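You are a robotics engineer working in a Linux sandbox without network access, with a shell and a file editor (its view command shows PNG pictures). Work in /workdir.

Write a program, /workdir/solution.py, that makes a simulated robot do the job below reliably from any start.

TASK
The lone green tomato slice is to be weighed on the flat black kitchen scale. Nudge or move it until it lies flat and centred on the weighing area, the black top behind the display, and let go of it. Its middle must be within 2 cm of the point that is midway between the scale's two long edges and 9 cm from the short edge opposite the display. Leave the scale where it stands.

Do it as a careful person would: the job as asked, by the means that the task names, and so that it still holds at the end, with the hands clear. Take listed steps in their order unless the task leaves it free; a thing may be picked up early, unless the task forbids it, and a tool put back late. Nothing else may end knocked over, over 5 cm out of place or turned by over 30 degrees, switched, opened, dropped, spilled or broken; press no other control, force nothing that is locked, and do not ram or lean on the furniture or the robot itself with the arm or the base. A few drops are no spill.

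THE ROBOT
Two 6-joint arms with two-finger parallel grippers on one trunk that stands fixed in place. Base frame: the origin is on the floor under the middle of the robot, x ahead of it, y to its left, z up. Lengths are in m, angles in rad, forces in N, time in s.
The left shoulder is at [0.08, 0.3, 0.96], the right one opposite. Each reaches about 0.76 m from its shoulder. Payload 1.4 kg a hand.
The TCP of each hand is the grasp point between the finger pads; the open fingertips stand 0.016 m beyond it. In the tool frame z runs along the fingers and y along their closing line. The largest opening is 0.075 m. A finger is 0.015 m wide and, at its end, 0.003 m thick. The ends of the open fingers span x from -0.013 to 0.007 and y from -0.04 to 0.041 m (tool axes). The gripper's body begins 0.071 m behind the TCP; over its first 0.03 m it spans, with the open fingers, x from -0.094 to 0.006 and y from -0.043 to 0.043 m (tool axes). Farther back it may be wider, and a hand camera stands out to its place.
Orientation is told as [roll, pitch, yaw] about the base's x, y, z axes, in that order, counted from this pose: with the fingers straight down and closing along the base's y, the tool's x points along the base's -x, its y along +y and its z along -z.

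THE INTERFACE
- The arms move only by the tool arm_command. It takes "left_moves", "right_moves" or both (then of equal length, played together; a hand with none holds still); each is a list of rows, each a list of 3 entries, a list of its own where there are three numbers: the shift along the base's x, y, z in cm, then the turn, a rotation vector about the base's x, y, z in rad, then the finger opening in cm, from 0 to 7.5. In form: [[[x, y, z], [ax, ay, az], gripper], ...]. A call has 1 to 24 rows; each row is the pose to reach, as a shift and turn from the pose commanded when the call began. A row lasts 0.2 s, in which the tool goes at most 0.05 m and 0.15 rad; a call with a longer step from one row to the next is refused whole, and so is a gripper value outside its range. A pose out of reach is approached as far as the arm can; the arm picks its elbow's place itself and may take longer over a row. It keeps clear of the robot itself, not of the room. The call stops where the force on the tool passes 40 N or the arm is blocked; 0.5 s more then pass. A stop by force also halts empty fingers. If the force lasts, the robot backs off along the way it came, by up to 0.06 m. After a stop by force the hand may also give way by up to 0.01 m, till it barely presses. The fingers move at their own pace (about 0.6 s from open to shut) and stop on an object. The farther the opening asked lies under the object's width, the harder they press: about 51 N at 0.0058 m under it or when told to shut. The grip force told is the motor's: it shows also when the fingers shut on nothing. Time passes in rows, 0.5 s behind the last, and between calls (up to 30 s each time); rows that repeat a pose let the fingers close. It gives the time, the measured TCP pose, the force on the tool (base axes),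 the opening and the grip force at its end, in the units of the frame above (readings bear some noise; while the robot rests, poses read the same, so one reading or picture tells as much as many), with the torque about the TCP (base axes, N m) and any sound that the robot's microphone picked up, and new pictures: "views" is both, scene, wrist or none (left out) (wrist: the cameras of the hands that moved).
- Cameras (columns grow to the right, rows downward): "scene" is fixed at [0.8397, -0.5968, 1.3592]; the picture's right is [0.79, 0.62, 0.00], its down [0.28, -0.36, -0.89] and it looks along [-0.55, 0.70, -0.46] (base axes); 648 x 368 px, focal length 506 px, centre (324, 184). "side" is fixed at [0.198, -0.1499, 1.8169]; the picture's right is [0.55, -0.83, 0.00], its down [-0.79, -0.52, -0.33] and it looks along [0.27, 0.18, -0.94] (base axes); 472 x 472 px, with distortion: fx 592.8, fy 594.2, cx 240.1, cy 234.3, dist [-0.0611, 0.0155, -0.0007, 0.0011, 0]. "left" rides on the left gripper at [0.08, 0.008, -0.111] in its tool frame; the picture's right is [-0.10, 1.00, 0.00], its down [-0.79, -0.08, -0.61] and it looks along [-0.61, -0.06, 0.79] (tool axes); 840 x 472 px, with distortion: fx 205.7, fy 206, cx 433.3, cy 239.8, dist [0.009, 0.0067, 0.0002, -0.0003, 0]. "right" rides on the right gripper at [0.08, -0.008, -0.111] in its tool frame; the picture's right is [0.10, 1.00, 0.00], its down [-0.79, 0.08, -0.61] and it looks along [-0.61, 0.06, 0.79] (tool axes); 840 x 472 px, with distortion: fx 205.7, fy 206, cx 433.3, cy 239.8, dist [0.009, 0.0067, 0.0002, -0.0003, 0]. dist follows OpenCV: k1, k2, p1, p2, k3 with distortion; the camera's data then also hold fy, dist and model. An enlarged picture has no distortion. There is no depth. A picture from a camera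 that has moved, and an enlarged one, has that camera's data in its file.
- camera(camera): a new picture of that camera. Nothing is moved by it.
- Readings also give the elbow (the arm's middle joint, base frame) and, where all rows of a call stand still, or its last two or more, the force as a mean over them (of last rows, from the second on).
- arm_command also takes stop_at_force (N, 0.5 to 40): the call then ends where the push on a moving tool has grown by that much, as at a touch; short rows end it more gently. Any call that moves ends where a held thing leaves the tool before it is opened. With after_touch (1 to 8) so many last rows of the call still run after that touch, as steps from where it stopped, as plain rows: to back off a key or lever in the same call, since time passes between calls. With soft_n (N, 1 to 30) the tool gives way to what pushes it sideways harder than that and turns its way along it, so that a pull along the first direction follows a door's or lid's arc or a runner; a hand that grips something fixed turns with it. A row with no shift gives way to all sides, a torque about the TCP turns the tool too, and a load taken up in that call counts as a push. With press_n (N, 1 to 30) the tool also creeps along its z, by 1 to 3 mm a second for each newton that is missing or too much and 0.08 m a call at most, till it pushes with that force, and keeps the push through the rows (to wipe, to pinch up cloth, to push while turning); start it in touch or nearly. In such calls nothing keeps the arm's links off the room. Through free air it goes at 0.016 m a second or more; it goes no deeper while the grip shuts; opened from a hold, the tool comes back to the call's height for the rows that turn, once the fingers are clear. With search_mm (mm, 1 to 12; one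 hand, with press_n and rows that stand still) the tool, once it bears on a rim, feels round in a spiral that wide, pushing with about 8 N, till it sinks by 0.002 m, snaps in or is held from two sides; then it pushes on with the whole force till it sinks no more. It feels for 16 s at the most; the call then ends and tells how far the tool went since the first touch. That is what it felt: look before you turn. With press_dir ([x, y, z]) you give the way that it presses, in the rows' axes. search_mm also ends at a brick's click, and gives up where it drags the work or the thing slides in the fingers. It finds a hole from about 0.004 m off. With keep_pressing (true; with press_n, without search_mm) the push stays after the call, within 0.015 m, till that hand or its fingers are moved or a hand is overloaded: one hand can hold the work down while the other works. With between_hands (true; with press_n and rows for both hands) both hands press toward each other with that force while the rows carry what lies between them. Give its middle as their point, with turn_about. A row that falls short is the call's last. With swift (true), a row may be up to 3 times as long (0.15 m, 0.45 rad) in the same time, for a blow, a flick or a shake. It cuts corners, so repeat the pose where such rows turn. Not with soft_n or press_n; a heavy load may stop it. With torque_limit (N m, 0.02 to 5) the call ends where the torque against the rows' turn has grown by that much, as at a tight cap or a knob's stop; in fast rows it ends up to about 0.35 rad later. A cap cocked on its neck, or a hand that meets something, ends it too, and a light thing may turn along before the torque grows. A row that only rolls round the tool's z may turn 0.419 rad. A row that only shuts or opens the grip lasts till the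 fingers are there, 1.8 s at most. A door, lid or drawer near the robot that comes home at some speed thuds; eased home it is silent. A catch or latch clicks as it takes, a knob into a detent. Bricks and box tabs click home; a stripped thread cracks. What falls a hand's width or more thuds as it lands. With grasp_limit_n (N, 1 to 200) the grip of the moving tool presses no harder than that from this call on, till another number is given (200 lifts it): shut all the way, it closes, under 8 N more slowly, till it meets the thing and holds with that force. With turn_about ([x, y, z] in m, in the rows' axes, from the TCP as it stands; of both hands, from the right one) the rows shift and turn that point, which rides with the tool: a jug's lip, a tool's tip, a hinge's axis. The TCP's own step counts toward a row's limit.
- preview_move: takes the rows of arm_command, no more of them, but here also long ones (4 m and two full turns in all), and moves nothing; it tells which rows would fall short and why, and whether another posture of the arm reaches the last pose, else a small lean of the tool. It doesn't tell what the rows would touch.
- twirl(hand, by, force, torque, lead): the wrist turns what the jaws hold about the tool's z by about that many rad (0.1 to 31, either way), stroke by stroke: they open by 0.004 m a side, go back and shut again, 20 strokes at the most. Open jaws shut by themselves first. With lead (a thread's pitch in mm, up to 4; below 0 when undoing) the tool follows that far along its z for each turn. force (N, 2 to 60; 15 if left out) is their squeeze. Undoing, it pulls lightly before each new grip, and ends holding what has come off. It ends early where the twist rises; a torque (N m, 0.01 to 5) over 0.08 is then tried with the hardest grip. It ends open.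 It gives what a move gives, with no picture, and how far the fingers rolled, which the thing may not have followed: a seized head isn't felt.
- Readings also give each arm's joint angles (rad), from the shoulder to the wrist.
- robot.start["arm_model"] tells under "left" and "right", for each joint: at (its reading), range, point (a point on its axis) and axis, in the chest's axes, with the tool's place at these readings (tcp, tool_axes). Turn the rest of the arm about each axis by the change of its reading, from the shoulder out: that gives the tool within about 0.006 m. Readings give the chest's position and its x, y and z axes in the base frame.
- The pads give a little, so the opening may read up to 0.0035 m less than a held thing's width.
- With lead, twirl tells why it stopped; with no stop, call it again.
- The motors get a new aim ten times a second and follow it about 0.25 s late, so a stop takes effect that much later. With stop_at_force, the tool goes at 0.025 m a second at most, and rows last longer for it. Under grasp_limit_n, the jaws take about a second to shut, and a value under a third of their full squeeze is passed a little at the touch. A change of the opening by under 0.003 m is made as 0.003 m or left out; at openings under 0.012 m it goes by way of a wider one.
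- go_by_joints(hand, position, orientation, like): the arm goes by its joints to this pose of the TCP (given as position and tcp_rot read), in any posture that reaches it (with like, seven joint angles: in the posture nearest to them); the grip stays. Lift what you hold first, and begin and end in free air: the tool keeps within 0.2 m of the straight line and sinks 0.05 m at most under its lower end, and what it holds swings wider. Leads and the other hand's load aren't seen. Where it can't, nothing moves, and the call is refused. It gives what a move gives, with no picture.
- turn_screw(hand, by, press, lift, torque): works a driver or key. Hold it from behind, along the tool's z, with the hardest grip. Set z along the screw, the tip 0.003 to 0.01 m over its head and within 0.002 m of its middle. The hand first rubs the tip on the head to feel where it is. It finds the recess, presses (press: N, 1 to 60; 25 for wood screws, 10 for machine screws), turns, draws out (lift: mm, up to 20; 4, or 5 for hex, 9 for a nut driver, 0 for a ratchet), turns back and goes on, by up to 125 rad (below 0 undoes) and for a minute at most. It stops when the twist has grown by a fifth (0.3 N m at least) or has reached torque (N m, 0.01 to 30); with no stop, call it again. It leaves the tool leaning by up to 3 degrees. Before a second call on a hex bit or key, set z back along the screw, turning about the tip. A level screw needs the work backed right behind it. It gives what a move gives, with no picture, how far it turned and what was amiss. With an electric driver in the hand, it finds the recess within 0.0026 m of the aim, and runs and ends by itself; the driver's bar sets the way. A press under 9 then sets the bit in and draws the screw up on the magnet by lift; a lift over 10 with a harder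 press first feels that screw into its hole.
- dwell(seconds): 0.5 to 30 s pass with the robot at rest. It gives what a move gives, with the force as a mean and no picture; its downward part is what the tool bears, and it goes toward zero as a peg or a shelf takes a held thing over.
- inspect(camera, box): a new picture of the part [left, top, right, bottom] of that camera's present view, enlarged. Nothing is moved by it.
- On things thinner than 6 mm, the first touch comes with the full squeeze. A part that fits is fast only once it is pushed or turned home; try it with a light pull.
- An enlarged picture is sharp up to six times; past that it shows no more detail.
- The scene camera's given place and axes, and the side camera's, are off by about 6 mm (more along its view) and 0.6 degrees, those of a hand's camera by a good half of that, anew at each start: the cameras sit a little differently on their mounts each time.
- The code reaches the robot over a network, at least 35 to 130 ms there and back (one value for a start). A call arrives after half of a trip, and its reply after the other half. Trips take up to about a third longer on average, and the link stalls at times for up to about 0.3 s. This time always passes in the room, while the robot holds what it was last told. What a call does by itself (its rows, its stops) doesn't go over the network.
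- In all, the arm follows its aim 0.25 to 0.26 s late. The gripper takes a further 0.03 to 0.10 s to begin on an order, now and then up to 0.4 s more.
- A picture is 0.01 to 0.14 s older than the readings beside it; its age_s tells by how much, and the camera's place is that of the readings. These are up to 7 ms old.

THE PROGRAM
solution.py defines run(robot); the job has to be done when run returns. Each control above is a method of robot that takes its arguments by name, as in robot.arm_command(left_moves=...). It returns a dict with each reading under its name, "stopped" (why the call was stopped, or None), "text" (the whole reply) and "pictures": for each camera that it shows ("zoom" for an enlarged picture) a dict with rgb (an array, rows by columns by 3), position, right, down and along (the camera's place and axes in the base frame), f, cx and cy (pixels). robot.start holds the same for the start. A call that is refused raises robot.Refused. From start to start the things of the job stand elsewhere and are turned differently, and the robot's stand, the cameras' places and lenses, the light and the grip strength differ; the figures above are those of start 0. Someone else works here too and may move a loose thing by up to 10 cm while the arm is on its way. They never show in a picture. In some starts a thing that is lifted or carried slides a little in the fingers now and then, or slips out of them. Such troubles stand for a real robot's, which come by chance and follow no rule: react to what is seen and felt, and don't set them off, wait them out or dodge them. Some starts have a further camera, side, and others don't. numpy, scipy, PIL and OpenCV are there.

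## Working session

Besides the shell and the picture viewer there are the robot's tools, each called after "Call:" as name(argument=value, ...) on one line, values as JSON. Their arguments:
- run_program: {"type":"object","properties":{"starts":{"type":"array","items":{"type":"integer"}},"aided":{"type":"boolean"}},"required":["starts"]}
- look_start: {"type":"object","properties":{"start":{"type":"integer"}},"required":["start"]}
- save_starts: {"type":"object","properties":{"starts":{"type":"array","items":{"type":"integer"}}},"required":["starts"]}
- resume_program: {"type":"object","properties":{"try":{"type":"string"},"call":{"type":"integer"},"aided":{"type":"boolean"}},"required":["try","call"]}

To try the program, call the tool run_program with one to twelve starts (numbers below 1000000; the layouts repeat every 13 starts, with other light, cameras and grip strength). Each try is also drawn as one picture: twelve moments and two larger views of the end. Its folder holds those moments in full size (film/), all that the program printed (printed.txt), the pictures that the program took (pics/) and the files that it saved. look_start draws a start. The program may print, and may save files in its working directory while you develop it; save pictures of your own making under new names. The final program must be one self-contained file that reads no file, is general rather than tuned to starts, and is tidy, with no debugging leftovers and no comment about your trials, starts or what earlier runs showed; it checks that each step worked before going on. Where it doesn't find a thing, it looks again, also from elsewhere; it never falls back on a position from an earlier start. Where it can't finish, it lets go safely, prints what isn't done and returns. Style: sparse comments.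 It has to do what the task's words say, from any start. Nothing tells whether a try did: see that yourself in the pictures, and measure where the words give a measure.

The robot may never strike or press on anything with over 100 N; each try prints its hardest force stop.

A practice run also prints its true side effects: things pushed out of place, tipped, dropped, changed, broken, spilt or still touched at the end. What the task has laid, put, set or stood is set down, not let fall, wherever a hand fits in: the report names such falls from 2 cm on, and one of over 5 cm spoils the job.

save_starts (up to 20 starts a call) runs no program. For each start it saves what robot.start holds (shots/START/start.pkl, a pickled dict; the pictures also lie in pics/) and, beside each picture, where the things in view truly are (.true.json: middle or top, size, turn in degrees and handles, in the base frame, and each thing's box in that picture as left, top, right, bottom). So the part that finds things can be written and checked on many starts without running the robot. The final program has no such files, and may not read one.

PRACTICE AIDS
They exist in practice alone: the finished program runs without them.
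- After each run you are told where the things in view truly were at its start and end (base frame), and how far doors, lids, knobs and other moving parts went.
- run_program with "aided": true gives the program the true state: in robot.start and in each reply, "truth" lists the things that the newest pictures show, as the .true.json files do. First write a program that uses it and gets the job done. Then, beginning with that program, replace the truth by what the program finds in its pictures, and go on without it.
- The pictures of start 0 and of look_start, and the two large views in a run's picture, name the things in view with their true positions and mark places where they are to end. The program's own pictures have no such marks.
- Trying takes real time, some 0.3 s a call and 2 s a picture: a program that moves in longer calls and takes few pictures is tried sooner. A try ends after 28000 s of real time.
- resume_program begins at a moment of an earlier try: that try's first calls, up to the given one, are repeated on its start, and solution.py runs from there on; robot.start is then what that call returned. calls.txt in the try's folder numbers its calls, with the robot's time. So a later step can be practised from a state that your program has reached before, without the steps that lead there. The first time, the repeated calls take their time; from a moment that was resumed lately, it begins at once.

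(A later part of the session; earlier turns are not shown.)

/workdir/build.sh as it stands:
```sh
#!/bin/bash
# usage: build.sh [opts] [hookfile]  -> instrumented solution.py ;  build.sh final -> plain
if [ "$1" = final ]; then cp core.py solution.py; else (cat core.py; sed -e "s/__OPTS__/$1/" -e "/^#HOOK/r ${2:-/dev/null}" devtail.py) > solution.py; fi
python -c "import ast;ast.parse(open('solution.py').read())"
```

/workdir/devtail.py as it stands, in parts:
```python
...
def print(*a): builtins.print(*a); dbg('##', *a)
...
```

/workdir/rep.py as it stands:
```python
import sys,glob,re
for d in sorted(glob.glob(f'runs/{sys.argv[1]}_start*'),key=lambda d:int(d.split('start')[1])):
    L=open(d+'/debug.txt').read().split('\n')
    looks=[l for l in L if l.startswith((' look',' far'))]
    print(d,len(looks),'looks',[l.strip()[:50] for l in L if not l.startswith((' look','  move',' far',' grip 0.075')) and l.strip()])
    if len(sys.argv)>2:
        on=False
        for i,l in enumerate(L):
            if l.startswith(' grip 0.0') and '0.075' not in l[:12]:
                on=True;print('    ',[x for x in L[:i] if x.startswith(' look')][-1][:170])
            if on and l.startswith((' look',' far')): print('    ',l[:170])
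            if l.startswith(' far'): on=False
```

View /workdir/tmp/m1.png

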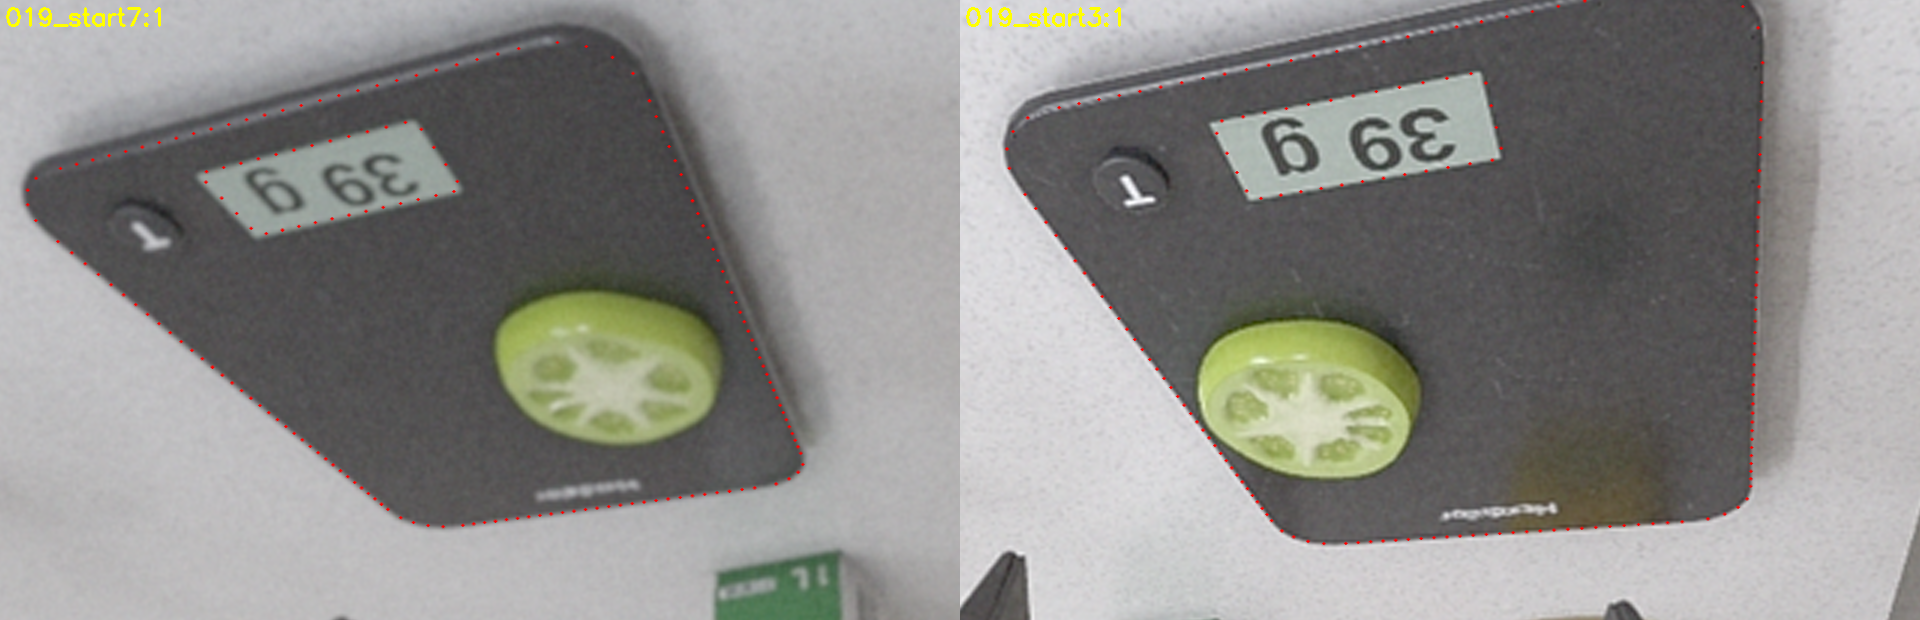

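```bash
cd /workdir && ./build.sh "blind=['side']"
```

```text
(no output)
```

Call:
run_program(starts=[14,16,17,18,19,20,21,22,23,24,25,28], aided=true)

```text
start 14: the program ran to its end; ended at 43 s after 28 calls; force stops 0; side effects: none; picture: runs/020_start14/film.png
truly, at the start (base frame, m): green tomato slice middle [0.552, -0.119, 0.935], turned 2.0 degrees; kitchen scale pan top [0.573, -0.035, 0.928], turned -45.0 degrees; kitchen scale tare button middle [0.538, -0.148, 0.929], slid to -0.0 (shut 0.0, open 0.002); sunflower oil bottle middle [0.672, 0.148, 1.046], turned -45.0 degrees; kitchen scale middle [0.56, -0.048, 0.919], turned -45.0 degrees; lid middle [0.672, 0.148, 1.177], turned -45.0 degrees; cupboard door middle [0.524, -0.271, 0.515], turned to 0.0 degrees (shut 0.0, open 94.0)
truly, at the end (base frame, m): green tomato slice middle [0.569, -0.032, 0.933], turned 9.0 degrees; kitchen scale pan top [0.573, -0.035, 0.928], turned -45.0 degrees; kitchen scale tare button middle [0.538, -0.148, 0.929], slid to -0.0 (shut 0.0, open 0.002); kitchen scale middle [0.56, -0.048, 0.919], turned -45.0 degrees; sunflower oil bottle middle [0.672, 0.148, 1.046], turned -45.0 degrees; lid middle [0.672, 0.148, 1.177], turned -45.0 degrees; measuring jug middle [0.771, -0.26, 0.982], turned -15.0 degrees; lid middle [0.806, 0.0, 1.141], turned -35.0 degrees; buttermilk carton middle [0.806, 0.0, 1.026], turned -35.0 degrees
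truly, parts that move: kitchen scale tare button slides from 0 (shut) to 2 (open) mm: -0 at the start, -0 to -0 on the way, -0 at the end; cupboard door turns from 0 (shut) to 94 (open) degrees: 0 at the start, 0 to 0 on the way, 0 at the end
Done: the slice lies 0.5 cm from the middle of the weighing area.

start 16: the program ran to its end; ended at 40 s after 27 calls; force stops 0; side effects: none; picture: runs/020_start16/film.png
truly, at the start (base frame, m): green tomato slice middle [0.565, -0.105, 0.933], turned 87.0 degrees; kitchen scale pan top [0.545, -0.067, 0.928], turned -45.0 degrees; kitchen scale tare button middle [0.511, -0.18, 0.929], slid to -0.0 (shut 0.0, open 0.002); kitchen scale middle [0.532, -0.08, 0.919], turned -45.0 degrees; sunflower oil bottle middle [0.707, 0.113, 1.046], turned -45.0 degrees; measuring jug middle [0.745, -0.292, 0.982], turned -15.0 degrees; cupboard door middle [0.559, -0.306, 0.515], turned to 0.0 degrees (shut 0.0, open 94.0)
truly, at the end (base frame, m): green tomato slice middle [0.548, -0.065, 0.933], turned 91.0 degrees; kitchen scale pan top [0.545, -0.067, 0.928], turned -45.0 degrees; kitchen scale tare button middle [0.511, -0.18, 0.929], slid to -0.0 (shut 0.0, open 0.002); kitchen scale middle [0.532, -0.08, 0.919], turned -45.0 degrees; sunflower oil bottle middle [0.707, 0.113, 1.046], turned -45.0 degrees; measuring jug middle [0.745, -0.292, 0.982], turned -15.0 degrees; lid middle [0.707, 0.113, 1.177], turned -45.0 degrees
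truly, parts that move: kitchen scale tare button slides from 0 (shut) to 2 (open) mm: -0 at the start, -0 to -0 on the way, -0 at the end; cupboard door turns from 0 (shut) to 94 (open) degrees: 0 at the start, 0 to 0 on the way, 0 at the end
Done: the slice lies 0.3 cm from the middle of the weighing area.

start 17: the program ran to its end; ended at 44 s after 31 calls; force stops 0; side effects: none; picture: runs/020_start17/film.png
truly, at the start (base frame, m): green tomato slice middle [0.556, -0.116, 0.933], turned -73.0 degrees; kitchen scale pan top [0.5, -0.108, 0.928], turned -45.0 degrees; kitchen scale tare button middle [0.465, -0.221, 0.929], slid to -0.0 (shut 0.0, open 0.002); kitchen scale middle [0.487, -0.121, 0.919], turned -45.0 degrees; sunflower oil bottle middle [0.672, 0.148, 1.046], turned -45.0 degrees; measuring jug middle [0.699, -0.333, 0.982], turned -15.0 degrees; cupboard door middle [0.524, -0.271, 0.515], turned to 0.0 degrees (shut 0.0, open 94.0); lid middle [0.672, 0.148, 1.177], turned -45.0 degrees
truly, at the end (base frame, m): green tomato slice middle [0.499, -0.108, 0.933], turned -77.0 degrees; kitchen scale pan top [0.5, -0.108, 0.928], turned -45.0 degrees; kitchen scale tare button middle [0.465, -0.221, 0.929], slid to -0.0 (shut 0.0, open 0.002); kitchen scale middle [0.487, -0.121, 0.919], turned -45.0 degrees; sunflower oil bottle middle [0.672, 0.148, 1.046], turned -45.0 degrees; measuring jug middle [0.699, -0.333, 0.982], turned -15.0 degrees; lid middle [0.672, 0.148, 1.177], turned -45.0 degrees
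truly, parts that move: kitchen scale tare button slides from 0 (shut) to 2 (open) mm: -0 at the start, -0 to -0 on the way, -0 at the end; cupboard door turns from 0 (shut) to 94 (open) degrees: 0 at the start, 0 to 0 on the way, 0 at the end
Done: the slice lies 0.3 cm from the middle of the weighing area.

start 18: the program ran to its end; ended at 69 s after 45 calls; force stops 0; side effects: none; picture: runs/020_start18/film.png
truly, at the start (base frame, m): green tomato slice middle [0.58, 0.021, 0.933], turned 1.0 degrees; kitchen scale pan top [0.535, 0.014, 0.928], turned -45.0 degrees; kitchen scale tare button middle [0.5, -0.098, 0.929], slid to -0.0 (shut 0.0, open 0.002); kitchen scale middle [0.522, 0.001, 0.919], turned -45.0 degrees; measuring jug middle [0.735, -0.211, 0.982], turned -15.0 degrees; sunflower oil bottle middle [0.707, 0.184, 1.046], turned -45.0 degrees; cupboard door middle [0.559, -0.236, 0.515], turned to 0.0 degrees (shut 0.0, open 94.0); lid middle [0.707, 0.184, 1.177], turned -45.0 degrees
truly, at the end (base frame, m): green tomato slice middle [0.54, 0.015, 0.933], turned -3.0 degrees; kitchen scale pan top [0.535, 0.014, 0.928], turned -45.0 degrees; kitchen scale tare button middle [0.5, -0.098, 0.929], slid to -0.0 (shut 0.0, open 0.002); kitchen scale middle [0.522, 0.001, 0.919], turned -45.0 degrees; sunflower oil bottle middle [0.707, 0.184, 1.046], turned -45.0 degrees; lid middle [0.707, 0.184, 1.177], turned -45.0 degrees; measuring jug middle [0.735, -0.211, 0.982], turned -15.0 degrees; cupboard door middle [0.559, -0.236, 0.515], turned to 0.0 degrees (shut 0.0, open 94.0)
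truly, parts that move: kitchen scale tare button slides from 0 (shut) to 2 (open) mm: -0 at the start, -0 to -0 on the way, -0 at the end; cupboard door turns from 0 (shut) to 94 (open) degrees: 0 at the start, 0 to 0 on the way, 0 at the end
Done: the slice lies 0.4 cm from the middle of the weighing area.

start 19: the program ran to its end; ended at 38 s after 23 calls; force stops 0; side effects: none; picture: runs/020_start19/film.png
truly, at the start (base frame, m): green tomato slice middle [0.5, 0.035, 0.933], turned 169.0 degrees; kitchen scale pan top [0.51, -0.028, 0.928], turned -45.0 degrees; kitchen scale tare button middle [0.475, -0.14, 0.929], slid to -0.0 (shut 0.0, open 0.002); kitchen scale middle [0.497, -0.04, 0.919], turned -45.0 degrees; measuring jug middle [0.709, -0.252, 0.982], turned -15.0 degrees; sunflower oil bottle middle [0.707, 0.255, 1.046], turned -45.0 degrees; cupboard door middle [0.559, -0.165, 0.515], turned to 0.0 degrees (shut 0.0, open 94.0); lid middle [0.707, 0.255, 1.177], turned -45.0 degrees
truly, at the end (base frame, m): green tomato slice middle [0.513, -0.027, 0.933], turned 165.0 degrees; kitchen scale pan top [0.51, -0.028, 0.928], turned -45.0 degrees; kitchen scale tare button middle [0.475, -0.14, 0.929], slid to -0.0 (shut 0.0, open 0.002); kitchen scale middle [0.497, -0.04, 0.919], turned -45.0 degrees; measuring jug middle [0.709, -0.252, 0.982], turned -15.0 degrees; sunflower oil bottle middle [0.707, 0.255, 1.046], turned -45.0 degrees; lid middle [0.707, 0.255, 1.177], turned -45.0 degrees; cupboard door middle [0.559, -0.165, 0.515], turned to 0.0 degrees (shut 0.0, open 94.0)
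truly, parts that move: kitchen scale tare button slides from 0 (shut) to 2 (open) mm: -0 at the start, -0 to -0 on the way, -0 at the end; cupboard door turns from 0 (shut) to 94 (open) degrees: 0 at the start, 0 to 0 on the way, 0 at the end
Done: the slice lies 0.3 cm from the middle of the weighing area.

start 20: the program ran to its end; ended at 40 s after 27 calls; force stops 0; side effects: none; picture: runs/020_start20/film.png
truly, at the start (base frame, m): green tomato slice middle [0.609, -0.073, 0.933], turned -65.0 degrees; kitchen scale pan top [0.643, -0.095, 0.928], turned -45.0 degrees; kitchen scale tare button middle [0.609, -0.207, 0.929], slid to -0.0 (shut 0.0, open 0.002); sunflower oil bottle middle [0.636, 0.255, 1.046], turned -45.0 degrees; kitchen scale middle [0.631, -0.107, 0.919], turned -45.0 degrees; lid middle [0.636, 0.255, 1.177], turned -45.0 degrees; cupboard door middle [0.489, -0.165, 0.515], turned to 0.0 degrees (shut 0.0, open 94.0); buttermilk carton middle [0.771, 0.106, 1.026], turned -35.0 degrees
truly, at the end (base frame, m): green tomato slice middle [0.641, -0.091, 0.933], turned -66.0 degrees; kitchen scale pan top [0.643, -0.095, 0.928], turned -45.0 degrees; kitchen scale tare button middle [0.609, -0.207, 0.929], slid to -0.0 (shut 0.0, open 0.002); kitchen scale middle [0.631, -0.107, 0.919], turned -45.0 degrees; sunflower oil bottle middle [0.636, 0.255, 1.046], turned -45.0 degrees; lid middle [0.636, 0.255, 1.177], turned -45.0 degrees; lid middle [0.771, 0.106, 1.141], turned -35.0 degrees; buttermilk carton middle [0.771, 0.106, 1.026], turned -35.0 degrees; measuring jug middle [0.843, -0.319, 0.982], turned -15.0 degrees
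truly, parts that move: kitchen scale tare button slides from 0 (shut) to 2 (open) mm: -0 at the start, -0 to -0 on the way, -0 at the end; cupboard door turns from 0 (shut) to 94 (open) degrees: 0 at the start, 0 to 0 on the way, 0 at the end
Done: the slice lies 0.5 cm from the middle of the weighing area.

start 21: the program ran to its end; ended at 41 s after 27 calls; force stops 0; side effects: none; picture: runs/020_start21/film.png
truly, at the start (base frame, m): green tomato slice middle [0.626, -0.104, 0.933], turned 133.0 degrees; kitchen scale pan top [0.607, -0.058, 0.928], turned -45.0 degrees; kitchen scale tare button middle [0.572, -0.17, 0.929], slid to -0.0 (shut 0.0, open 0.002); sunflower oil bottle middle [0.636, 0.255, 1.046], turned -45.0 degrees; kitchen scale middle [0.594, -0.071, 0.919], turned -45.0 degrees; lid middle [0.636, 0.255, 1.177], turned -45.0 degrees; cupboard door middle [0.489, -0.165, 0.515], turned to 0.0 degrees (shut 0.0, open 94.0); measuring jug middle [0.806, -0.282, 0.982], turned -15.0 degrees; buttermilk carton middle [0.771, 0.106, 1.026], turned -35.0 degrees
truly, at the end (base frame, m): green tomato slice middle [0.613, -0.057, 0.934], turned 145.0 degrees; kitchen scale pan top [0.607, -0.058, 0.928], turned -45.0 degrees; kitchen scale tare button middle [0.572, -0.17, 0.929], slid to -0.0 (shut 0.0, open 0.002); kitchen scale middle [0.594, -0.071, 0.919], turned -45.0 degrees; sunflower oil bottle middle [0.636, 0.255, 1.046], turned -45.0 degrees; lid middle [0.636, 0.255, 1.177], turned -45.0 degrees; measuring jug middle [0.806, -0.282, 0.982], turned -15.0 degrees; lid middle [0.771, 0.106, 1.141], turned -35.0 degrees; buttermilk carton middle [0.771, 0.106, 1.026], turned -35.0 degrees
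truly, parts that move: kitchen scale tare button slides from 0 (shut) to 2 (open) mm: -0 at the start, -0 to -0 on the way, -0 at the end; cupboard door turns from 0 (shut) to 94 (open) degrees: 0 at the start, 0 to 0 on the way, 0 at the end
Done: the slice lies 0.6 cm from the middle of the weighing area.

start 22: the program ran to its end; ended at 36 s after 23 calls; force stops 0; side effects: none; picture: runs/020_start22/film.png
truly, at the start (base frame, m): green tomato slice middle [0.646, -0.061, 0.933], turned -159.0 degrees; kitchen scale pan top [0.623, -0.074, 0.928], turned -45.0 degrees; kitchen scale tare button middle [0.588, -0.187, 0.929], slid to -0.0 (shut 0.0, open 0.002); sunflower oil bottle middle [0.636, 0.255, 1.046], turned -45.0 degrees; kitchen scale middle [0.61, -0.087, 0.919], turned -45.0 degrees; lid middle [0.636, 0.255, 1.177], turned -45.0 degrees; cupboard door middle [0.489, -0.165, 0.515], turned to 0.0 degrees (shut 0.0, open 94.0); measuring jug middle [0.822, -0.299, 0.982], turned -15.0 degrees; buttermilk carton middle [0.771, 0.106, 1.026], turned -35.0 degrees
truly, at the end (base frame, m): green tomato slice middle [0.625, -0.07, 0.933], turned -159.0 degrees; kitchen scale pan top [0.623, -0.074, 0.928], turned -45.0 degrees; kitchen scale tare button middle [0.588, -0.187, 0.929], slid to -0.0 (shut 0.0, open 0.002); kitchen scale middle [0.61, -0.087, 0.919], turned -45.0 degrees; sunflower oil bottle middle [0.636, 0.255, 1.046], turned -45.0 degrees; lid middle [0.636, 0.255, 1.177], turned -45.0 degrees; lid middle [0.771, 0.106, 1.141], turned -35.0 degrees; measuring jug middle [0.822, -0.299, 0.982], turned -15.0 degrees; buttermilk carton middle [0.771, 0.106, 1.026], turned -35.0 degrees
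truly, parts that move: kitchen scale tare button slides from 0 (shut) to 2 (open) mm: -0 at the start, -0 to -0 on the way, -0 at the end; cupboard door turns from 0 (shut) to 94 (open) degrees: 0 at the start, 0 to 0 on the way, 0 at the end
Done: the slice lies 0.4 cm from the middle of the weighing area.

start 23: the program ran to its end; ended at 38 s after 23 calls; force stops 0; side effects: none; picture: runs/020_start23/film.png
truly, at the start (base frame, m): green tomato slice middle [0.531, 0.069, 0.933], turned -146.0 degrees; kitchen scale pan top [0.52, 0.029, 0.928], turned -45.0 degrees; kitchen scale tare button middle [0.485, -0.083, 0.929], slid to -0.0 (shut 0.0, open 0.002); kitchen scale middle [0.507, 0.016, 0.919], turned -45.0 degrees; sunflower oil bottle middle [0.672, 0.219, 1.046], turned -45.0 degrees; measuring jug middle [0.719, -0.195, 0.982], turned -15.0 degrees; cupboard door middle [0.524, -0.2, 0.515], turned to 0.0 degrees (shut 0.0, open 94.0); lid middle [0.672, 0.219, 1.177], turned -45.0 degrees
truly, at the end (base frame, m): green tomato slice middle [0.525, 0.028, 0.933], turned -149.0 degrees; kitchen scale pan top [0.52, 0.029, 0.928], turned -45.0 degrees; kitchen scale tare button middle [0.485, -0.083, 0.929], slid to -0.0 (shut 0.0, open 0.002); kitchen scale middle [0.507, 0.016, 0.919], turned -45.0 degrees; sunflower oil bottle middle [0.672, 0.219, 1.046], turned -45.0 degrees; lid middle [0.672, 0.219, 1.177], turned -45.0 degrees; measuring jug middle [0.719, -0.195, 0.982], turned -15.0 degrees; cupboard door middle [0.524, -0.2, 0.515], turned to 0.0 degrees (shut 0.0, open 94.0)
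truly, parts that move: kitchen scale tare button slides from 0 (shut) to 2 (open) mm: -0 at the start, -0 to -0 on the way, -0 at the end; cupboard door turns from 0 (shut) to 94 (open) degrees: 0 at the start, 0 to 0 on the way, 0 at the end
Done: the slice lies 0.4 cm from the middle of the weighing area.

start 24: the program ran to its end; ended at 36 s after 23 calls; force stops 0; side effects: none; picture: runs/020_start24/film.png
truly, at the start (base frame, m): green tomato slice middle [0.472, -0.129, 0.933], turned -97.0 degrees; kitchen scale pan top [0.511, -0.097, 0.928], turned -45.0 degrees; kitchen scale tare button middle [0.477, -0.209, 0.929], slid to -0.0 (shut 0.0, open 0.002); kitchen scale middle [0.499, -0.11, 0.919], turned -45.0 degrees; measuring jug middle [0.71, -0.322, 0.982], turned -15.0 degrees; sunflower oil bottle middle [0.707, 0.184, 1.046], turned -45.0 degrees; cupboard door middle [0.559, -0.236, 0.515], turned to 0.0 degrees (shut 0.0, open 94.0); lid middle [0.707, 0.184, 1.177], turned -45.0 degrees
truly, at the end (base frame, m): green tomato slice middle [0.514, -0.099, 0.933], turned -95.0 degrees; kitchen scale pan top [0.511, -0.097, 0.928], turned -45.0 degrees; kitchen scale tare button middle [0.477, -0.209, 0.929], slid to -0.0 (shut 0.0, open 0.002); kitchen scale middle [0.499, -0.11, 0.919], turned -45.0 degrees; sunflower oil bottle middle [0.707, 0.184, 1.046], turned -45.0 degrees; measuring jug middle [0.71, -0.322, 0.982], turned -15.0 degrees; lid middle [0.707, 0.184, 1.177], turned -45.0 degrees
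truly, parts that move: kitchen scale tare button slides from 0 (shut) to 2 (open) mm: -0 at the start, -0 to -0 on the way, -0 at the end; cupboard door turns from 0 (shut) to 94 (open) degrees: 0 at the start, 0 to 0 on the way, 0 at the end
Done: the slice lies 0.4 cm from the middle of the weighing area.

start 25: the program ran to its end; ended at 38 s after 25 calls; force stops 0; side effects: none; picture: runs/020_start25/film.png
truly, at the start (base frame, m): green tomato slice middle [0.492, 0.005, 0.933], turned 156.0 degrees; kitchen scale pan top [0.554, -0.005, 0.928], turned -45.0 degrees; kitchen scale tare button middle [0.519, -0.117, 0.929], slid to -0.0 (shut 0.0, open 0.002); sunflower oil bottle middle [0.636, 0.255, 1.046], turned -45.0 degrees; kitchen scale middle [0.541, -0.018, 0.919], turned -45.0 degrees; measuring jug middle [0.753, -0.229, 0.982], turned -15.0 degrees; lid middle [0.636, 0.255, 1.177], turned -45.0 degrees; cupboard door middle [0.489, -0.165, 0.515], turned to 0.0 degrees (shut 0.0, open 94.0); buttermilk carton middle [0.771, 0.106, 1.026], turned -35.0 degrees
truly, at the end (base frame, m): green tomato slice middle [0.548, -0.006, 0.933], turned 163.0 degrees; kitchen scale pan top [0.554, -0.005, 0.928], turned -45.0 degrees; kitchen scale tare button middle [0.519, -0.117, 0.929], slid to -0.0 (shut 0.0, open 0.002); kitchen scale middle [0.541, -0.018, 0.919], turned -45.0 degrees; sunflower oil bottle middle [0.636, 0.255, 1.046], turned -45.0 degrees; lid middle [0.636, 0.255, 1.177], turned -45.0 degrees; measuring jug middle [0.753, -0.229, 0.982], turned -15.0 degrees; lid middle [0.771, 0.106, 1.141], turned -35.0 degrees; buttermilk carton middle [0.771, 0.106, 1.026], turned -35.0 degrees; cupboard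 door middle [0.489, -0.165, 0.515], turned to 0.0 degrees (shut 0.0, open 94.0)
truly, parts that move: kitchen scale tare button slides from 0 (shut) to 2 (open) mm: -0 at the start, -0 to -0 on the way, -0 at the end; cupboard door turns from 0 (shut) to 94 (open) degrees: 0 at the start, 0 to 0 on the way, 0 at the end
Done: the slice lies 0.6 cm from the middle of the weighing area.

start 28: the program ran to its end; ended at 5 s after 1 calls; force stops 1, the hardest at 113 N; side effects: sink is still touched; picture: runs/020_start28/film.png
truly, at the start (base frame, m): green tomato slice middle [0.431, -0.434, 0.933], turned 38.0 degrees; kitchen scale pan top [0.468, -0.481, 0.928], turned -90.0 degrees; kitchen scale tare button middle [0.364, -0.535, 0.929], slid to -0.0 (shut 0.0, open 0.002); kitchen scale middle [0.45, -0.481, 0.919], turned -90.0 degrees
truly, at the end (base frame, m): green tomato slice middle [0.431, -0.434, 0.933], turned 38.0 degrees; kitchen scale pan top [0.468, -0.481, 0.928], turned -90.0 degrees; kitchen scale tare button middle [0.364, -0.535, 0.929], slid to -0.0 (shut 0.0, open 0.002); kitchen scale middle [0.45, -0.481, 0.919], turned -90.0 degrees
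truly, parts that move: kitchen scale tare button slides from 0 (shut) to 2 (open) mm: -0 at the start, -0 to -0 on the way, -0 at the end
Not done: the slice isn't centred on the scale (stopped in row 1 (right hand): the force on the tool passed its limit at 113 N (the readings are from after the stop); the commanded pose is now the measured one).
```

```bash
cd /workdir && for r in 007_start2 008_start2 009_start2 008_start28 009_start28 020_start28; do echo == $r; cut -c1-260 runs/$r/calls.txt | head -14; head -c 1500 runs/$r/printed.txt; done; python - <<'E'
import pickle
for s in (0,2,15,28,41,54,67,80,93):
    d=pickle.load(open(f'shots/{s}/start.pkl','rb'))
    print(s,{k:d[k] for k in d if k.startswith('right') and 'elbow' not in k})
E
python rep.py 020
```

```text
== 007_start2
1 1.9 s arm_command
2 3.5 s arm_command
3 5.0 s arm_command
4 5.8 s camera
5 6.9 s inspect
6 7.7 s inspect
7 9.5 s arm_command
8 9.6 s camera
9 10.1 s inspect
10 12.9 s arm_command
11 12.9 s camera
12 14.0 s inspect
13 15.6 s arm_command
14 15.6 s camera
t 1.9 cmd [-30.   0.   0.] [0. 0. 0.] err [28.8  0.  -1.7] [-0.18  0.6  -0.11] F [2.9, 1.2, -0.2] stopped in row 1 (right hand): the force on the tool passed its limit at 122 N (the readings are from after the stop); the commanded pose is now the measured one False
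t 3.5 cmd [-28.8   0.   91.7] [ 0.2 -0.6  0.1] err [ 29.   -0.1 -91.8] [-0.15  0.49 -0.  ] F [-4.3, -1.9, -0.1] stopped in row 1 (right hand): the force on the tool passed its limit at 119 N (the readings are from after the stop); the commanded pose is now the measured one False
t 5.0 cmd [ 119.3 -107.4  205.5] [ -1.6 -35.2 -35.8] err [-119.4  107.3 -205.4] [ 1.58 35.16 35.83] F [-3.0, -1.8, 1.0] stopped in row 1 (right hand): the force on the tool passed its limit at 116 N (the readings are from after the stop); the commanded pose is now the measured one False
t 9.5 cmd [ 119.4 -107.3  175.4] [ -1.3 -25.  -36.3] err [-119.4  106.7 -175.5] [ 1.22 24.89 36.56] F [-21.5, -6.7, 1.7] stopped in row 1 (right hand): the force on the tool passed its limit at 121 N (the readings are from after the stop); the commanded pose is now the measured one False
t 12.9 cmd [ 198.8 -135.4  128.5] [ -1.2 -24.9 -36.6] err [-199.2  135.1 -128.5] [ 1.25 25.01 36.73] F [26.9, 5.4, -6.6] stopped in row 1 (right hand): the force on the tool passed its limit at 107 N (the readings are from after the stop); the commanded pose is now the measured one False
t 15.6 cmd [ 199.2 -135.1   93.5] [ -1.2 -25.  -36.7] err [-198.9  134.8  -93.7] [ 1.11 == 008_start2
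1 1.9 s dwell
2 3.5 s dwell
3 5.0 s dwell
4 6.3 s dwell
5 6.9 s inspect
start t 0.0 [[0.2239, -0.2944, 0.8863], [0.012, -0.016, 0.295], [13.8, 2.3, -6.3], [0.4, -0.08, -0.16], 0.0747, 0.2] None
dwell t 1.9 [[0.2229, -0.2945, 0.8844], [0.012, -0.005, 0.293], [3.4, 0.7, -0.2], [-0.03, 1.39, 0.25], 0.0747, 0.1] stopped (right hand): the force on the tool passed its limit at 122 N (the readings are from after the stop); the commanded pose is now the measured one
dwell t 3.5 [[0.2231, -0.2946, 0.8843], [0.013, -0.007, 0.295], [-4.2, -1.3, -0.9], [-0.94, 6.08, 0.26], 0.0747, 0.0] stopped (right hand): the force on the tool passed its limit at 119 N (the readings are from after the stop); the commanded pose is now the measured one
dwell t 5.0 [[0.223, -0.2947, 0.8844], [0.013, -0.007, 0.295], [-4.0, -1.7, 0.4], [-0.92, 5.52, 0.37], 0.0747, 0.0] stopped (right hand): the force on the tool passed its limit at 116 N (the readings are from after the stop); the commanded pose is now the measured one
dwell t 6.3 [[0.2229, -0.2948, 0.8843], [0.011, -0.007, 0.297], [15.5, -2.0, -0.6], [-0.9, 8.45, 0.05], 0.075, 0.8] stopped (right hand): the force on the tool passed its limit at 115 N (the readings are from after the stop); the commanded pose is now the measured one
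== 009_start2
1 1.9 s arm_command
2 2.7 s preview_move
left only t 1.9 [[0.2227, -0.2944, 0.8846], [0.012, -0.005, 0.293], [2.9, 1.2, -0.2], 0.0747] stopped in row 1 (right hand): the force on the tool passed its limit at 122 N (the r
[0.2499, 0.314, 0.8833]
left hand would fall short: row 1 (row 1: the arm would meet the robot's body; short by 0.768 m and 0.0 rad; no clear posture reaches the last pose from here)
== 008_start28
1 1.7 s arm_command
2 5.8 s arm_command
3 10.4 s inspect
start t 0.0 [[0.2233, -0.2939, 0.8864], [0.011, -0.014, 0.299], [-12.6, -6.8, 2.9], [2.02, -1.27, -0.02], 0.075, 0.0] None
soft still t 1.7 [[0.2228, -0.2944, 0.8844], [0.012, -0.007, 0.297], [29.7, 4.2, -6.8], [-1.81, 12.33, 0.03], 0.075, 0.1] stopped in row 1 (right hand): the force on the tool passed its limit at 120 N (the readings are from after the stop); the commanded pose is now the measured one
soft still t 5.8 [[0.2228, -0.2947, 0.8844], [0.012, -0.007, 0.298], [-11.0, -3.8, 1.6], [0.71, -1.9, 0.33], 0.0749, 0.1] stopped in row 1 (right hand): the force on the tool passed its limit at 119 N (the readings are from after the stop); the commanded pose is now the measured one
== 009_start28
1 1.8 s arm_command
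2 3.2 s arm_command
3 5.2 s arm_command
4 7.0 s arm_command
5 12.5 s arm_command
6 15.4 s arm_command
back t 1.8 [[0.2228, -0.2945, 0.8844], [0.012, -0.007, 0.297], [3.1, -2.4, -0.1], 0.075] stopped in row 1 (right hand): the force on the tool passed its limit at 120 N (the r
back t 3.2 [[0.2226, -0.2946, 0.8845], [0.012, -0.005, 0.296], [1.6, 1.2, 0.5], 0.0749] stopped in row 1 (right hand): the force on the tool passed its limit at 116 N (the r
back t 5.2 [[0.223, -0.2946, 0.8844], [0.012, -0.009, 0.298], [-9.4, -3.7, 0.5], 0.075] stopped in row 1 (right hand): the force on the tool passed its limit at 106 N (the r
back t 7.0 [[0.2228, -0.2948, 0.8845], [0.012, -0.007, 0.298], [-9.9, -0.8, 0.8], 0.0749] stopped in row 1 (right hand): the force on the tool passed its limit at 114 N (the r
back t 12.5 [[0.2228, -0.2952, 0.8844], [0.01, -0.007, 0.302], [-66.7, -21.1, 14.6], 0.075] stopped in row 1 (right hand): the force on the tool passed its limit at 118 N (the r
back t 15.4 [[0.2231, -0.2954, 0.8843], [0.01, -0.007, 0.304], [-45.1, -17.2, 10.6], 0.075] stopped in row 1 (right hand): the force on the tool passed its limit at 114 N (the r
== 020_start28
1 3.4 s arm_command
Not done: the slice isn't centred on the scale (stopped in row 1 (right hand): the force on the tool passed its limit at 113 N (the readings are from after the stop); the commanded pose is now the measured one).
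0 {'right_position': [0.3976, -0.3035, 0.8847], 'right_tcp_rot': [-0.008, -0.003, 0.0], 'right_wrist_force': [0.3, 0.7, -0.8], 'right_moment': [0.01, -0.01, 0.0], 'right_opening': 0.0749, 'right_gripper_force': 0.1, 'right_joint angles': [-0.005, 0.466, 0.0, 1.628, 1.042, 1.58, -0.005]}
2 {'right_position': [0.2239, -0.2944, 0.8863], 'right_tcp_rot': [0.012, -0.016, 0.295], 'right_wrist_force': [13.8, 2.3, -6.3], 'right_moment': [0.4, -0.08, -0.16], 'right_opening': 0.0747, 'right_gripper_force': 0.2, 'right_joint angles': [0.079, -0.194, 0.0, 2.377, 0.944, 1.555, -0.218]}
15 {'right_position': [0.2235, -0.294, 0.8862], 'right_tcp_rot': [0.009, -0.014, 0.297], 'right_wrist_force': [0.1, -5.6, 0.8], 'right_moment': [1.81, -1.2, -0.05], 'right_opening': 0.0751, 'right_gripper_force': 0.7, 'right_joint angles': [0.084, -0.192, 0.0, 2.375, 0.946, 1.559, -0.215]}
28 {'right_position': [0.2233, -0.2939, 0.8864], 'right_tcp_rot': [0.011, -0.014, 0.299], 'right_wrist_force': [-12.6, -6.8, 2.9], 'right_moment': [2.02, -1.27, -0.02], 'right_opening': 0.075, 'right_gripper_force': 0.0, 'right_joint angles': [0.084, -0.194, 0.0, 2.377, 0.946, 1.559, -0.215]}
41 {'right_position': [0.2237, -0.2944, 0.8862], 'right_tcp_rot': [0.014, -0.012, 0.295], 'right_wrist_force': [-2.2, -0.8, -1.6], 'right_moment': [0.3, -1.53, 0.04], 'right_opening': 0.0749, 'right_gripper_force': 0.2, 'right_joint angles': [0.079, -0.19, 0.0, 2.375, 0.948, 1.555, -0.216]}
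54 {'right_position': [0.2233, -0.2942, 0.8863], 'right_tcp_rot': [0.014, -0.011, 0.293], 'right_wrist_force': [5.1, 1.8, -2.6], 'right_moment': [-0.01, 0.24, -0.07], 'right_opening': 0.075, 'right_gripper_force': 0.1, 'right_joint angles': [0.079, -0.19, 0.0, 2.375, 0.949, 1.555, -0.216]}
67 {'right_position': [0.2233, -0.2941, 0.8862], 'right_tcp_rot': [0.014, -0.012, 0.293], 'right_wrist_force': [-1.7, -0.1, 1.2], 'right_moment': [0.18, -1.17, 0.01], 'right_opening': 0.0749, 'right_gripper_force': 0.0, 'right_joint angles': [0.077, -0.19, 0.0, 2.375, 0.948, 1.553, -0.216]}
80 {'right_position': [0.2239, -0.2943, 0.8862], 'right_tcp_rot': [0.014, -0.016, 0.295], 'right_wrist_force': [-0.5, 4.6, -1.5], 'right_moment': [-0.55, -1.33, 0.16], 'right_opening': 0.0745, 'right_gripper_force': 0.1, 'right_joint angles': [0.077, -0.192, 0.0, 2.377, 0.946, 1.553, -0.22]}
93 {'right_position': [0.2232, -0.2943, 0.8861], 'right_tcp_rot': [0.014, -0.012, 0.295], 'right_wrist_force': [7.7, 1.9, 0.0], 'right_moment': [-0.07, 0.08, -0.11], 'right_opening': 0.075, 'right_gripper_force': 0.1, 'right_joint angles': [0.079, -0.19, 0.0, 2.375, 0.948, 1.555, -0.216]}
runs/020_start14 9 looks ['grip 0.062 0.0624 3.0', '## Done: the slice lies 0.5 cm from the middle of ']
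runs/020_start16 9 looks ['STOP stopped in row 1 (right hand): the held thing', 'grip 0.062 0.0619 1.1', '## Done: the slice lies 0.3 cm from the middle of ']
runs/020_start17 11 looks ['STOP stopped in row 2 (right hand): the held thing', 'grip 0.062 0.0616 2.0', '## Done: the slice lies 0.3 cm from the middle of ']
runs/020_start18 15 looks ['STOP stopped in row 3 (left hand): the held thing ', 'grip 0.062 0.0622 0.5', 'STOP stopped in row 3 (left hand): the held thing ', 'grip 0.062 0.0622 0.7', '## Done: the slice lies 0.4 cm from the middle of ']
runs/020_start19 7 looks ['STOP stopped in row 3 (left hand): the held thing ', 'grip 0.062 0.0621 1.0', '## Done: the slice lies 0.3 cm from the middle of ']
runs/020_start20 9 looks ['grip 0.062 0.0622 1.9', '## Done: the slice lies 0.5 cm from the middle of ']
runs/020_start21 9 looks ['STOP stopped in row 2 (right hand): the held thing', 'grip 0.062 0.0622 1.7', '## Done: the slice lies 0.6 cm from the middle of ']
runs/020_start22 7 looks ['grip 0.062 0.0623 1.4', '## Done: the slice lies 0.4 cm from the middle of ']
runs/020_start23 7 looks ['STOP stopped in row 3 (left hand): the held thing ', 'grip 0.062 0.0622 1.1', '## Done: the slice lies 0.4 cm from the middle of ']
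runs/020_start24 7 looks ['STOP stopped in row 1 (right hand): the held thing', 'grip 0.062 0.0621 0.4', '## Done: the slice lies 0.4 cm from the middle of ']
runs/020_start25 8 looks ['STOP stopped in row 3 (left hand): the held thing ', 'grip 0.062 0.0623 1.0', '## Done: the slice lies 0.6 cm from the middle of ']
runs/020_start28 0 looks ['STOP stopped in row 1 (right hand): the force on t', "## Not done: the slice isn't centred on the scale "]
```

View /workdir/runs/020_start28/film.png

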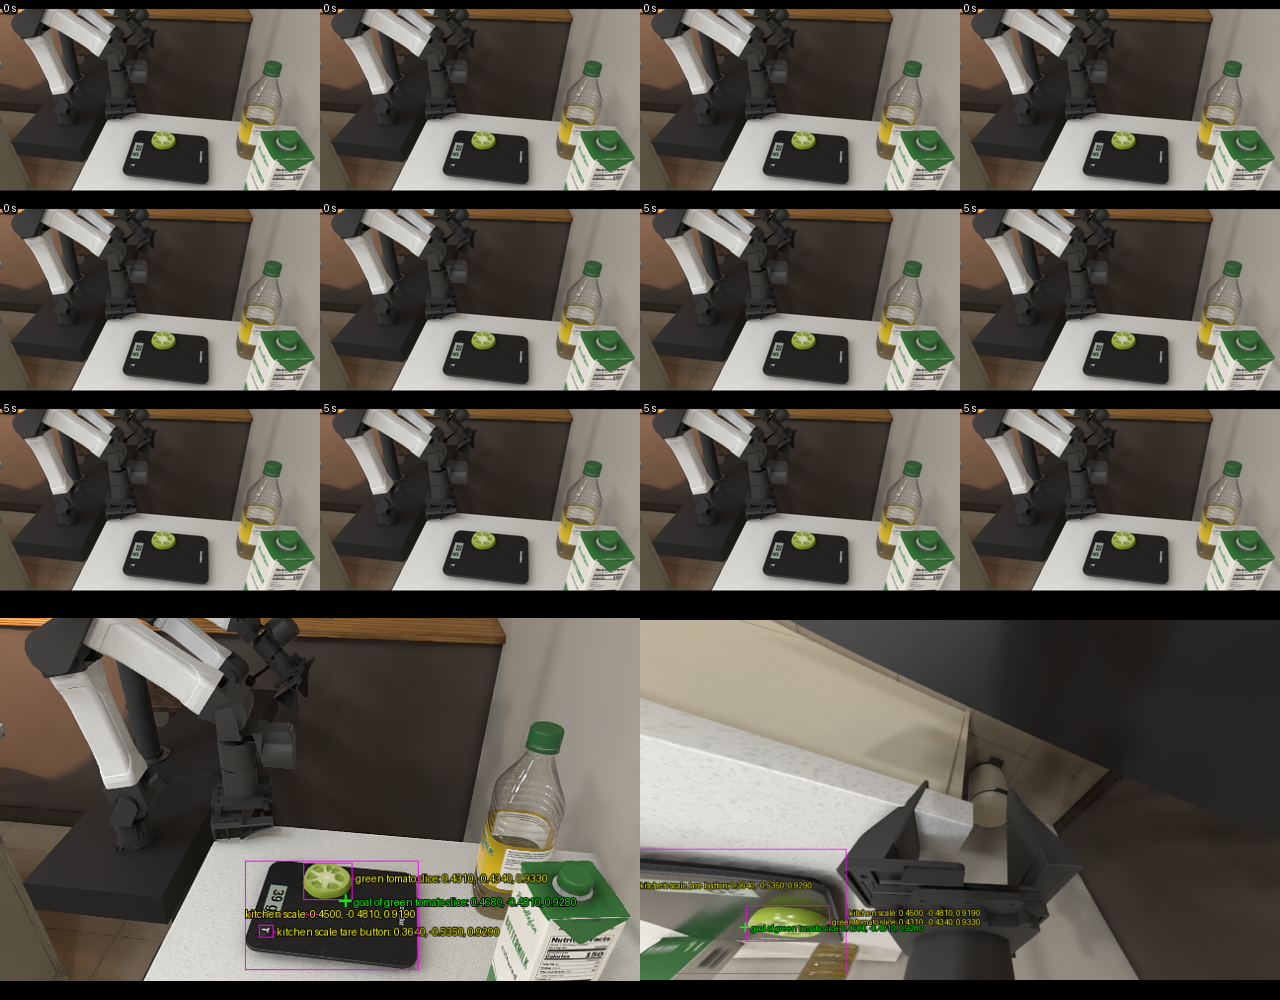

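```bash
cd /workdir && for r in 008_start15 008_start41 008_start54 009_start15 009_start41 009_start54; do echo == $r; cut -c1-260 runs/$r/calls.txt | head -14; cut -c1-330 runs/$r/printed.txt | head -12; done; ls shots/28/pics; grep -v '^ look' runs/020_start18/debug.txt | cut -c1-200 | head -0; grep -E '^ (look|far|grip)' runs/020_start18/debug.txt | cut -c1-200
```

```text
== 008_start15
1 1.2 s arm_command
2 1.8 s arm_command
3 2.3 s inspect
start t 0.0 [[0.2235, -0.294, 0.8862], [0.009, -0.014, 0.297], [0.1, -5.6, 0.8], [1.81, -1.2, -0.05], 0.0751, 0.7] None
shut t 1.2 [[0.2255, -0.3015, 0.8842], [0.012, -0.009, 0.298], [-15.3, 13.1, -0.9], [-1.99, -2.58, 0.21], 0.0618, 0.1] stopped in row 1 (right hand): the force on the tool passed its limit at 122 N (the readings are from after the stop); the commanded pose is now the measured one
shut t 1.8 [[0.2228, -0.2951, 0.8845], [0.012, -0.007, 0.295], [10.6, 1.9, -2.1], [-0.74, 4.04, 0.18], 0.0751, 0.1] stopped in row 1 (right hand): the force on the tool passed its limit at 121 N (the readings are from after the stop); the commanded pose is now the measured one
== 008_start41
1 2.8 s arm_command
2 3.9 s arm_command
3 4.5 s inspect
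start t 0.0 [[0.2237, -0.2944, 0.8862], [0.014, -0.012, 0.295], [-2.2, -0.8, -1.6], [0.3, -1.53, 0.04], 0.0749, 0.2] None
shut gently t 2.8 [[0.2226, -0.2945, 0.8843], [0.012, -0.007, 0.293], [16.7, 4.6, -2.8], [-3.06, 13.24, 0.3], 0.0747, 0.0] stopped in row 1 (right hand): the force on the tool passed its limit at 116 N (the readings are from after the stop); the commanded pose is now the measured one
shut gently t 3.9 [[0.2228, -0.2947, 0.8843], [0.012, -0.007, 0.293], [-0.2, 0.4, 1.0], [-0.92, 4.23, 0.28], 0.0747, 0.0] stopped in row 1 (right hand): the force on the tool passed its limit at 108 N (the readings are from after the stop); the commanded pose is now the measured one
== 008_start54
1 3.6 s arm_command
2 6.9 s arm_command
3 8.0 s inspect
start t 0.0 [[0.2233, -0.2942, 0.8863], [0.014, -0.011, 0.293], [5.1, 1.8, -2.6], [-0.01, 0.24, -0.07], 0.075, 0.1] None
soft up t 3.6 [[0.2227, -0.2947, 0.8844], [0.012, -0.007, 0.293], [-10.6, -2.1, 1.4], [-0.55, 3.38, 0.34], 0.0748, 0.1] stopped in row 1 (right hand): the force on the tool passed its limit at 124 N (the readings are from after the stop); the commanded pose is now the measured one
soft up t 6.9 [[0.2224, -0.295, 0.8844], [0.01, -0.007, 0.297], [32.1, 5.5, -2.7], [-0.68, 5.67, 0.06], 0.075, 0.1] stopped in row 1 (right hand): the force on the tool passed its limit at 124 N (the readings are from after the stop); the commanded pose is now the measured one
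== 009_start15
1 1.2 s arm_command
2 1.8 s arm_command
3 3.1 s arm_command
4 5.6 s arm_command
5 6.7 s arm_command
6 7.4 s arm_command
shut t 1.2 [[0.2255, -0.3015, 0.8842], [0.012, -0.009, 0.298], [-15.3, 13.1, -0.9], 0.0618] stopped in row 1 (right hand): the force on the tool passed its limit at 122 N (the r
shut t 1.8 [[0.2228, -0.2951, 0.8845], [0.012, -0.007, 0.295], [10.6, 1.9, -2.1], 0.0751] stopped in row 1 (right hand): the force on the tool passed its limit at 121 N (the r
shut t 3.1 [[0.2226, -0.2947, 0.8846], [0.012, -0.005, 0.297], [20.4, 4.9, -4.6], 0.0748] stopped in row 1 (right hand): the force on the tool passed its limit at 116 N (the r
shut t 5.6 [[0.2229, -0.2969, 0.8845], [0.012, -0.007, 0.293], [8.6, 6.8, -1.0], 0.0739] stopped in row 1 (right hand): the force on the tool passed its limit at 117 N (the r
shut t 6.7 [[0.2233, -0.2972, 0.8844], [0.012, -0.007, 0.301], [16.4, 16.9, -7.3], 0.0722] stopped in row 1 (right hand): the force on the tool passed its limit at 119 N (the r
shut t 7.4 [[0.223, -0.2982, 0.884], [0.012, -0.007, 0.295], [19.6, 18.7, -3.8], 0.0722] stopped in row 1 (right hand): the force on the tool passed its limit at 119 N (the r
== 009_start41
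1 2.2 s arm_command
2 2.8 s arm_command
3 3.4 s arm_command
4 5.0 s arm_command
5 6.0 s arm_command
6 6.9 s arm_command
side t 2.2 [[0.2234, -0.2972, 0.884], [0.012, -0.007, 0.291], [22.5, 21.9, -6.0], 0.0738] stopped in row 1 (right hand): the force on the tool passed its limit at 121 N (the r
side t 2.8 [[0.223, -0.2958, 0.8845], [0.012, -0.007, 0.288], [4.0, 0.9, -1.3], 0.0749] stopped in row 1 (right hand): the force on the tool passed its limit at 120 N (the r
side t 3.4 [[0.2229, -0.2948, 0.8844], [0.012, -0.007, 0.293], [31.8, 9.2, -6.7], 0.0747] stopped in row 1 (right hand): the force on the tool passed its limit at 123 N (the r
side t 5.0 [[0.2227, -0.2948, 0.8844], [0.012, -0.007, 0.295], [-14.0, -4.7, 3.7], 0.0749] stopped in row 1 (right hand): the force on the tool passed its limit at 124 N (the r
side t 6.0 [[0.2228, -0.2948, 0.8844], [0.01, -0.007, 0.295], [12.8, 0.1, -2.0], 0.075] stopped in row 1 (right hand): the force on the tool passed its limit at 112 N (the r
side t 6.9 [[0.2229, -0.2949, 0.8844], [0.01, -0.009, 0.295], [6.3, 0.2, -5.0], 0.075] stopped in row 1 (right hand): the force on the tool passed its limit at 117 N (the r
== 009_start54
1 3.6 s arm_command
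2 5.6 s arm_command
3 7.5 s arm_command
4 10.0 s arm_command
5 13.0 s arm_command
6 15.8 s arm_command
up t 3.6 [[0.2227, -0.2947, 0.8844], [0.012, -0.007, 0.293], [-10.6, -2.1, 1.4], 0.0748] stopped in row 1 (right hand): the force on the tool passed its limit at 124 N (the r
up t 5.6 [[0.2227, -0.2949, 0.8844], [0.012, -0.007, 0.295], [-6.7, -2.5, 0.5], 0.075] stopped in row 1 (right hand): the force on the tool passed its limit at 124 N (the r
up t 7.5 [[0.2224, -0.295, 0.8844], [0.01, -0.007, 0.297], [-15.9, -7.5, 2.2], 0.075] stopped in row 1 (right hand): the force on the tool passed its limit at 117 N (the r
up t 10.0 [[0.2224, -0.2952, 0.8844], [0.012, -0.007, 0.299], [-208.9, -97.5, 59.7], 0.075] stopped in row 1 (right hand): the force on the tool passed its limit at 118 N (the r
up t 13.0 [[0.2226, -0.2954, 0.8844], [0.011, -0.009, 0.301], [33.5, 9.1, -8.4], 0.075] stopped in row 1 (right hand): the force on the tool passed its limit at 120 N (the r
up t 15.8 [[0.2223, -0.2956, 0.8844], [0.011, -0.007, 0.302], [-40.6, -13.2, 7.2], 0.075] stopped in row 1 (right hand): the force on the tool passed its limit at 119 N (the r
000_left.json
000_left.png
000_left.true.json
000_right.json
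000_right.png
000_right.true.json
000_scene.json
000_scene.png
000_scene.true.json
000_side.json
000_side.png
000_side.true.json
 far1 g-s [-200.9    2.9  153. ] roll -3.0 pitch 36.4 sl [ 56.  -27.7   5.5] TRUE [ 55.2 -26.9   5. ] g-T [-199.9    3.4  153.5] tilt 0 [0.96, 0.83] 57/113
 look2 g-s [-32.   -8.8  55.9] roll -0.1 pitch 37.3 sl [ 56.4 -27.4   5.2] TRUE [ 55.2 -26.9   5. ] g-T [-31.2  -7.8  56.1] tilt 0 [0.78] 89/89
 look3 g-s [-15.1  -2.3  22.7] roll 0.3 pitch 37.5 sl [ 56.8 -27.3   5.3] TRUE [ 55.2 -26.9   5. ] g-T [-14.2  -0.9  23. ] tilt 0 [0.89] 59/59
 look4 g-s [-13.5  -1.9  20.4] roll -0.1 pitch 37.7 sl [ 56.9 -27.3   5.4] TRUE [ 55.2 -26.9   5. ] g-T [-12.6  -0.4  20.8] tilt 0 [0.88] 57/57
 look5 g-s [-2.8  1.  -0.2] roll -0.0 pitch 38.3 sl [ 57.2 -27.2   5.3] TRUE [ 55.2 -26.9   5. ] g-T [-1.8  2.9  0.1] tilt 0 [0.92] 33/33
 grip 0.062 0.0622 0.5
 look6 g-s [-2.8  0.5 -0.4] roll -0.0 pitch 38.3 sl [ 57.8 -27.1   5.4] TRUE [ 56.6 -26.9   5. ] g-T [-2.2  1.5  0.1] tilt 0 [0.91] 37/37
 look7 g-s [-3.8 -0.5 -3.2] roll 0.3 pitch 38.3 sl [25.7  2.4  8.7] TRUE [26.9 -8.5  5. ] g-T [-14.5   1.4   0.4] tilt 0 [0.86] 74/75
 look8 g-s [-3.8 -0.6 -3.2] roll 0.1 pitch 37.9 sl [22.9  0.2  8.8] TRUE [ 24.  -11.3   5. ] g-T [-15.2   1.4   0.6] tilt 0 [0.86] 74/74
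 grip 0.075 0.075 0.1
 far9 g-s [-197.4    6.4  154.5] roll -0.1 pitch 35.4 sl [ 24.  -11.4   5.5] TRUE [ 24.  -11.3   5. ] g-T [-197.3    6.4  155. ] tilt 0 [0.87, 0.84] 70/115
 look10 g-s [-29.7 -10.5  56.3] roll 0.2 pitch 33.4 sl [ 24.5 -11.2   5.3] TRUE [ 24.  -11.3   5. ] g-T [-29.7 -10.   56.6] tilt 0 [0.79] 122/125
 look11 g-s [-15.5  -1.1  25.7] roll 0.1 pitch 33.5 sl [ 24.8 -11.1   5.4] TRUE [ 24.  -11.3   5. ] g-T [-15.4  -0.3  26.1] tilt 0 [0.89] 102/102
 look12 g-s [-4.8  1.   1.9] roll -0.0 pitch 34.2 sl [ 25.3 -10.8   5. ] TRUE [ 24.  -11.3   5. ] g-T [-4.9  2.3  1.9] tilt 0 [0.78] 67/67
 grip 0.062 0.0622 0.7
 look13 g-s [-4.9  0.6  1.7] roll -0.0 pitch 34.2 sl [ 25.8 -10.8   5.1] TRUE [ 24.7 -10.6   5. ] g-T [-4.4  1.6  1.8] tilt 0 [0.62] 68/68
 look14 g-s [-5.4  0.4  0.6] roll -0.0 pitch 34.3 sl [23.  -0.9  6.1] TRUE [22.6 -2.8  5. ] g-T [-7.2  1.3  1.7] tilt 0 [0.91] 86/86
 grip 0.075 0.075 0.0
 far15 g-s [-186.     4.7  153. ] roll -0.2 pitch 35.7 sl [22.3 -2.8  5.5] TRUE [22.6 -2.8  5. ] g-T [-186.1    4.3  153.5] tilt 0 [0.87, 0.86] 65/126
```

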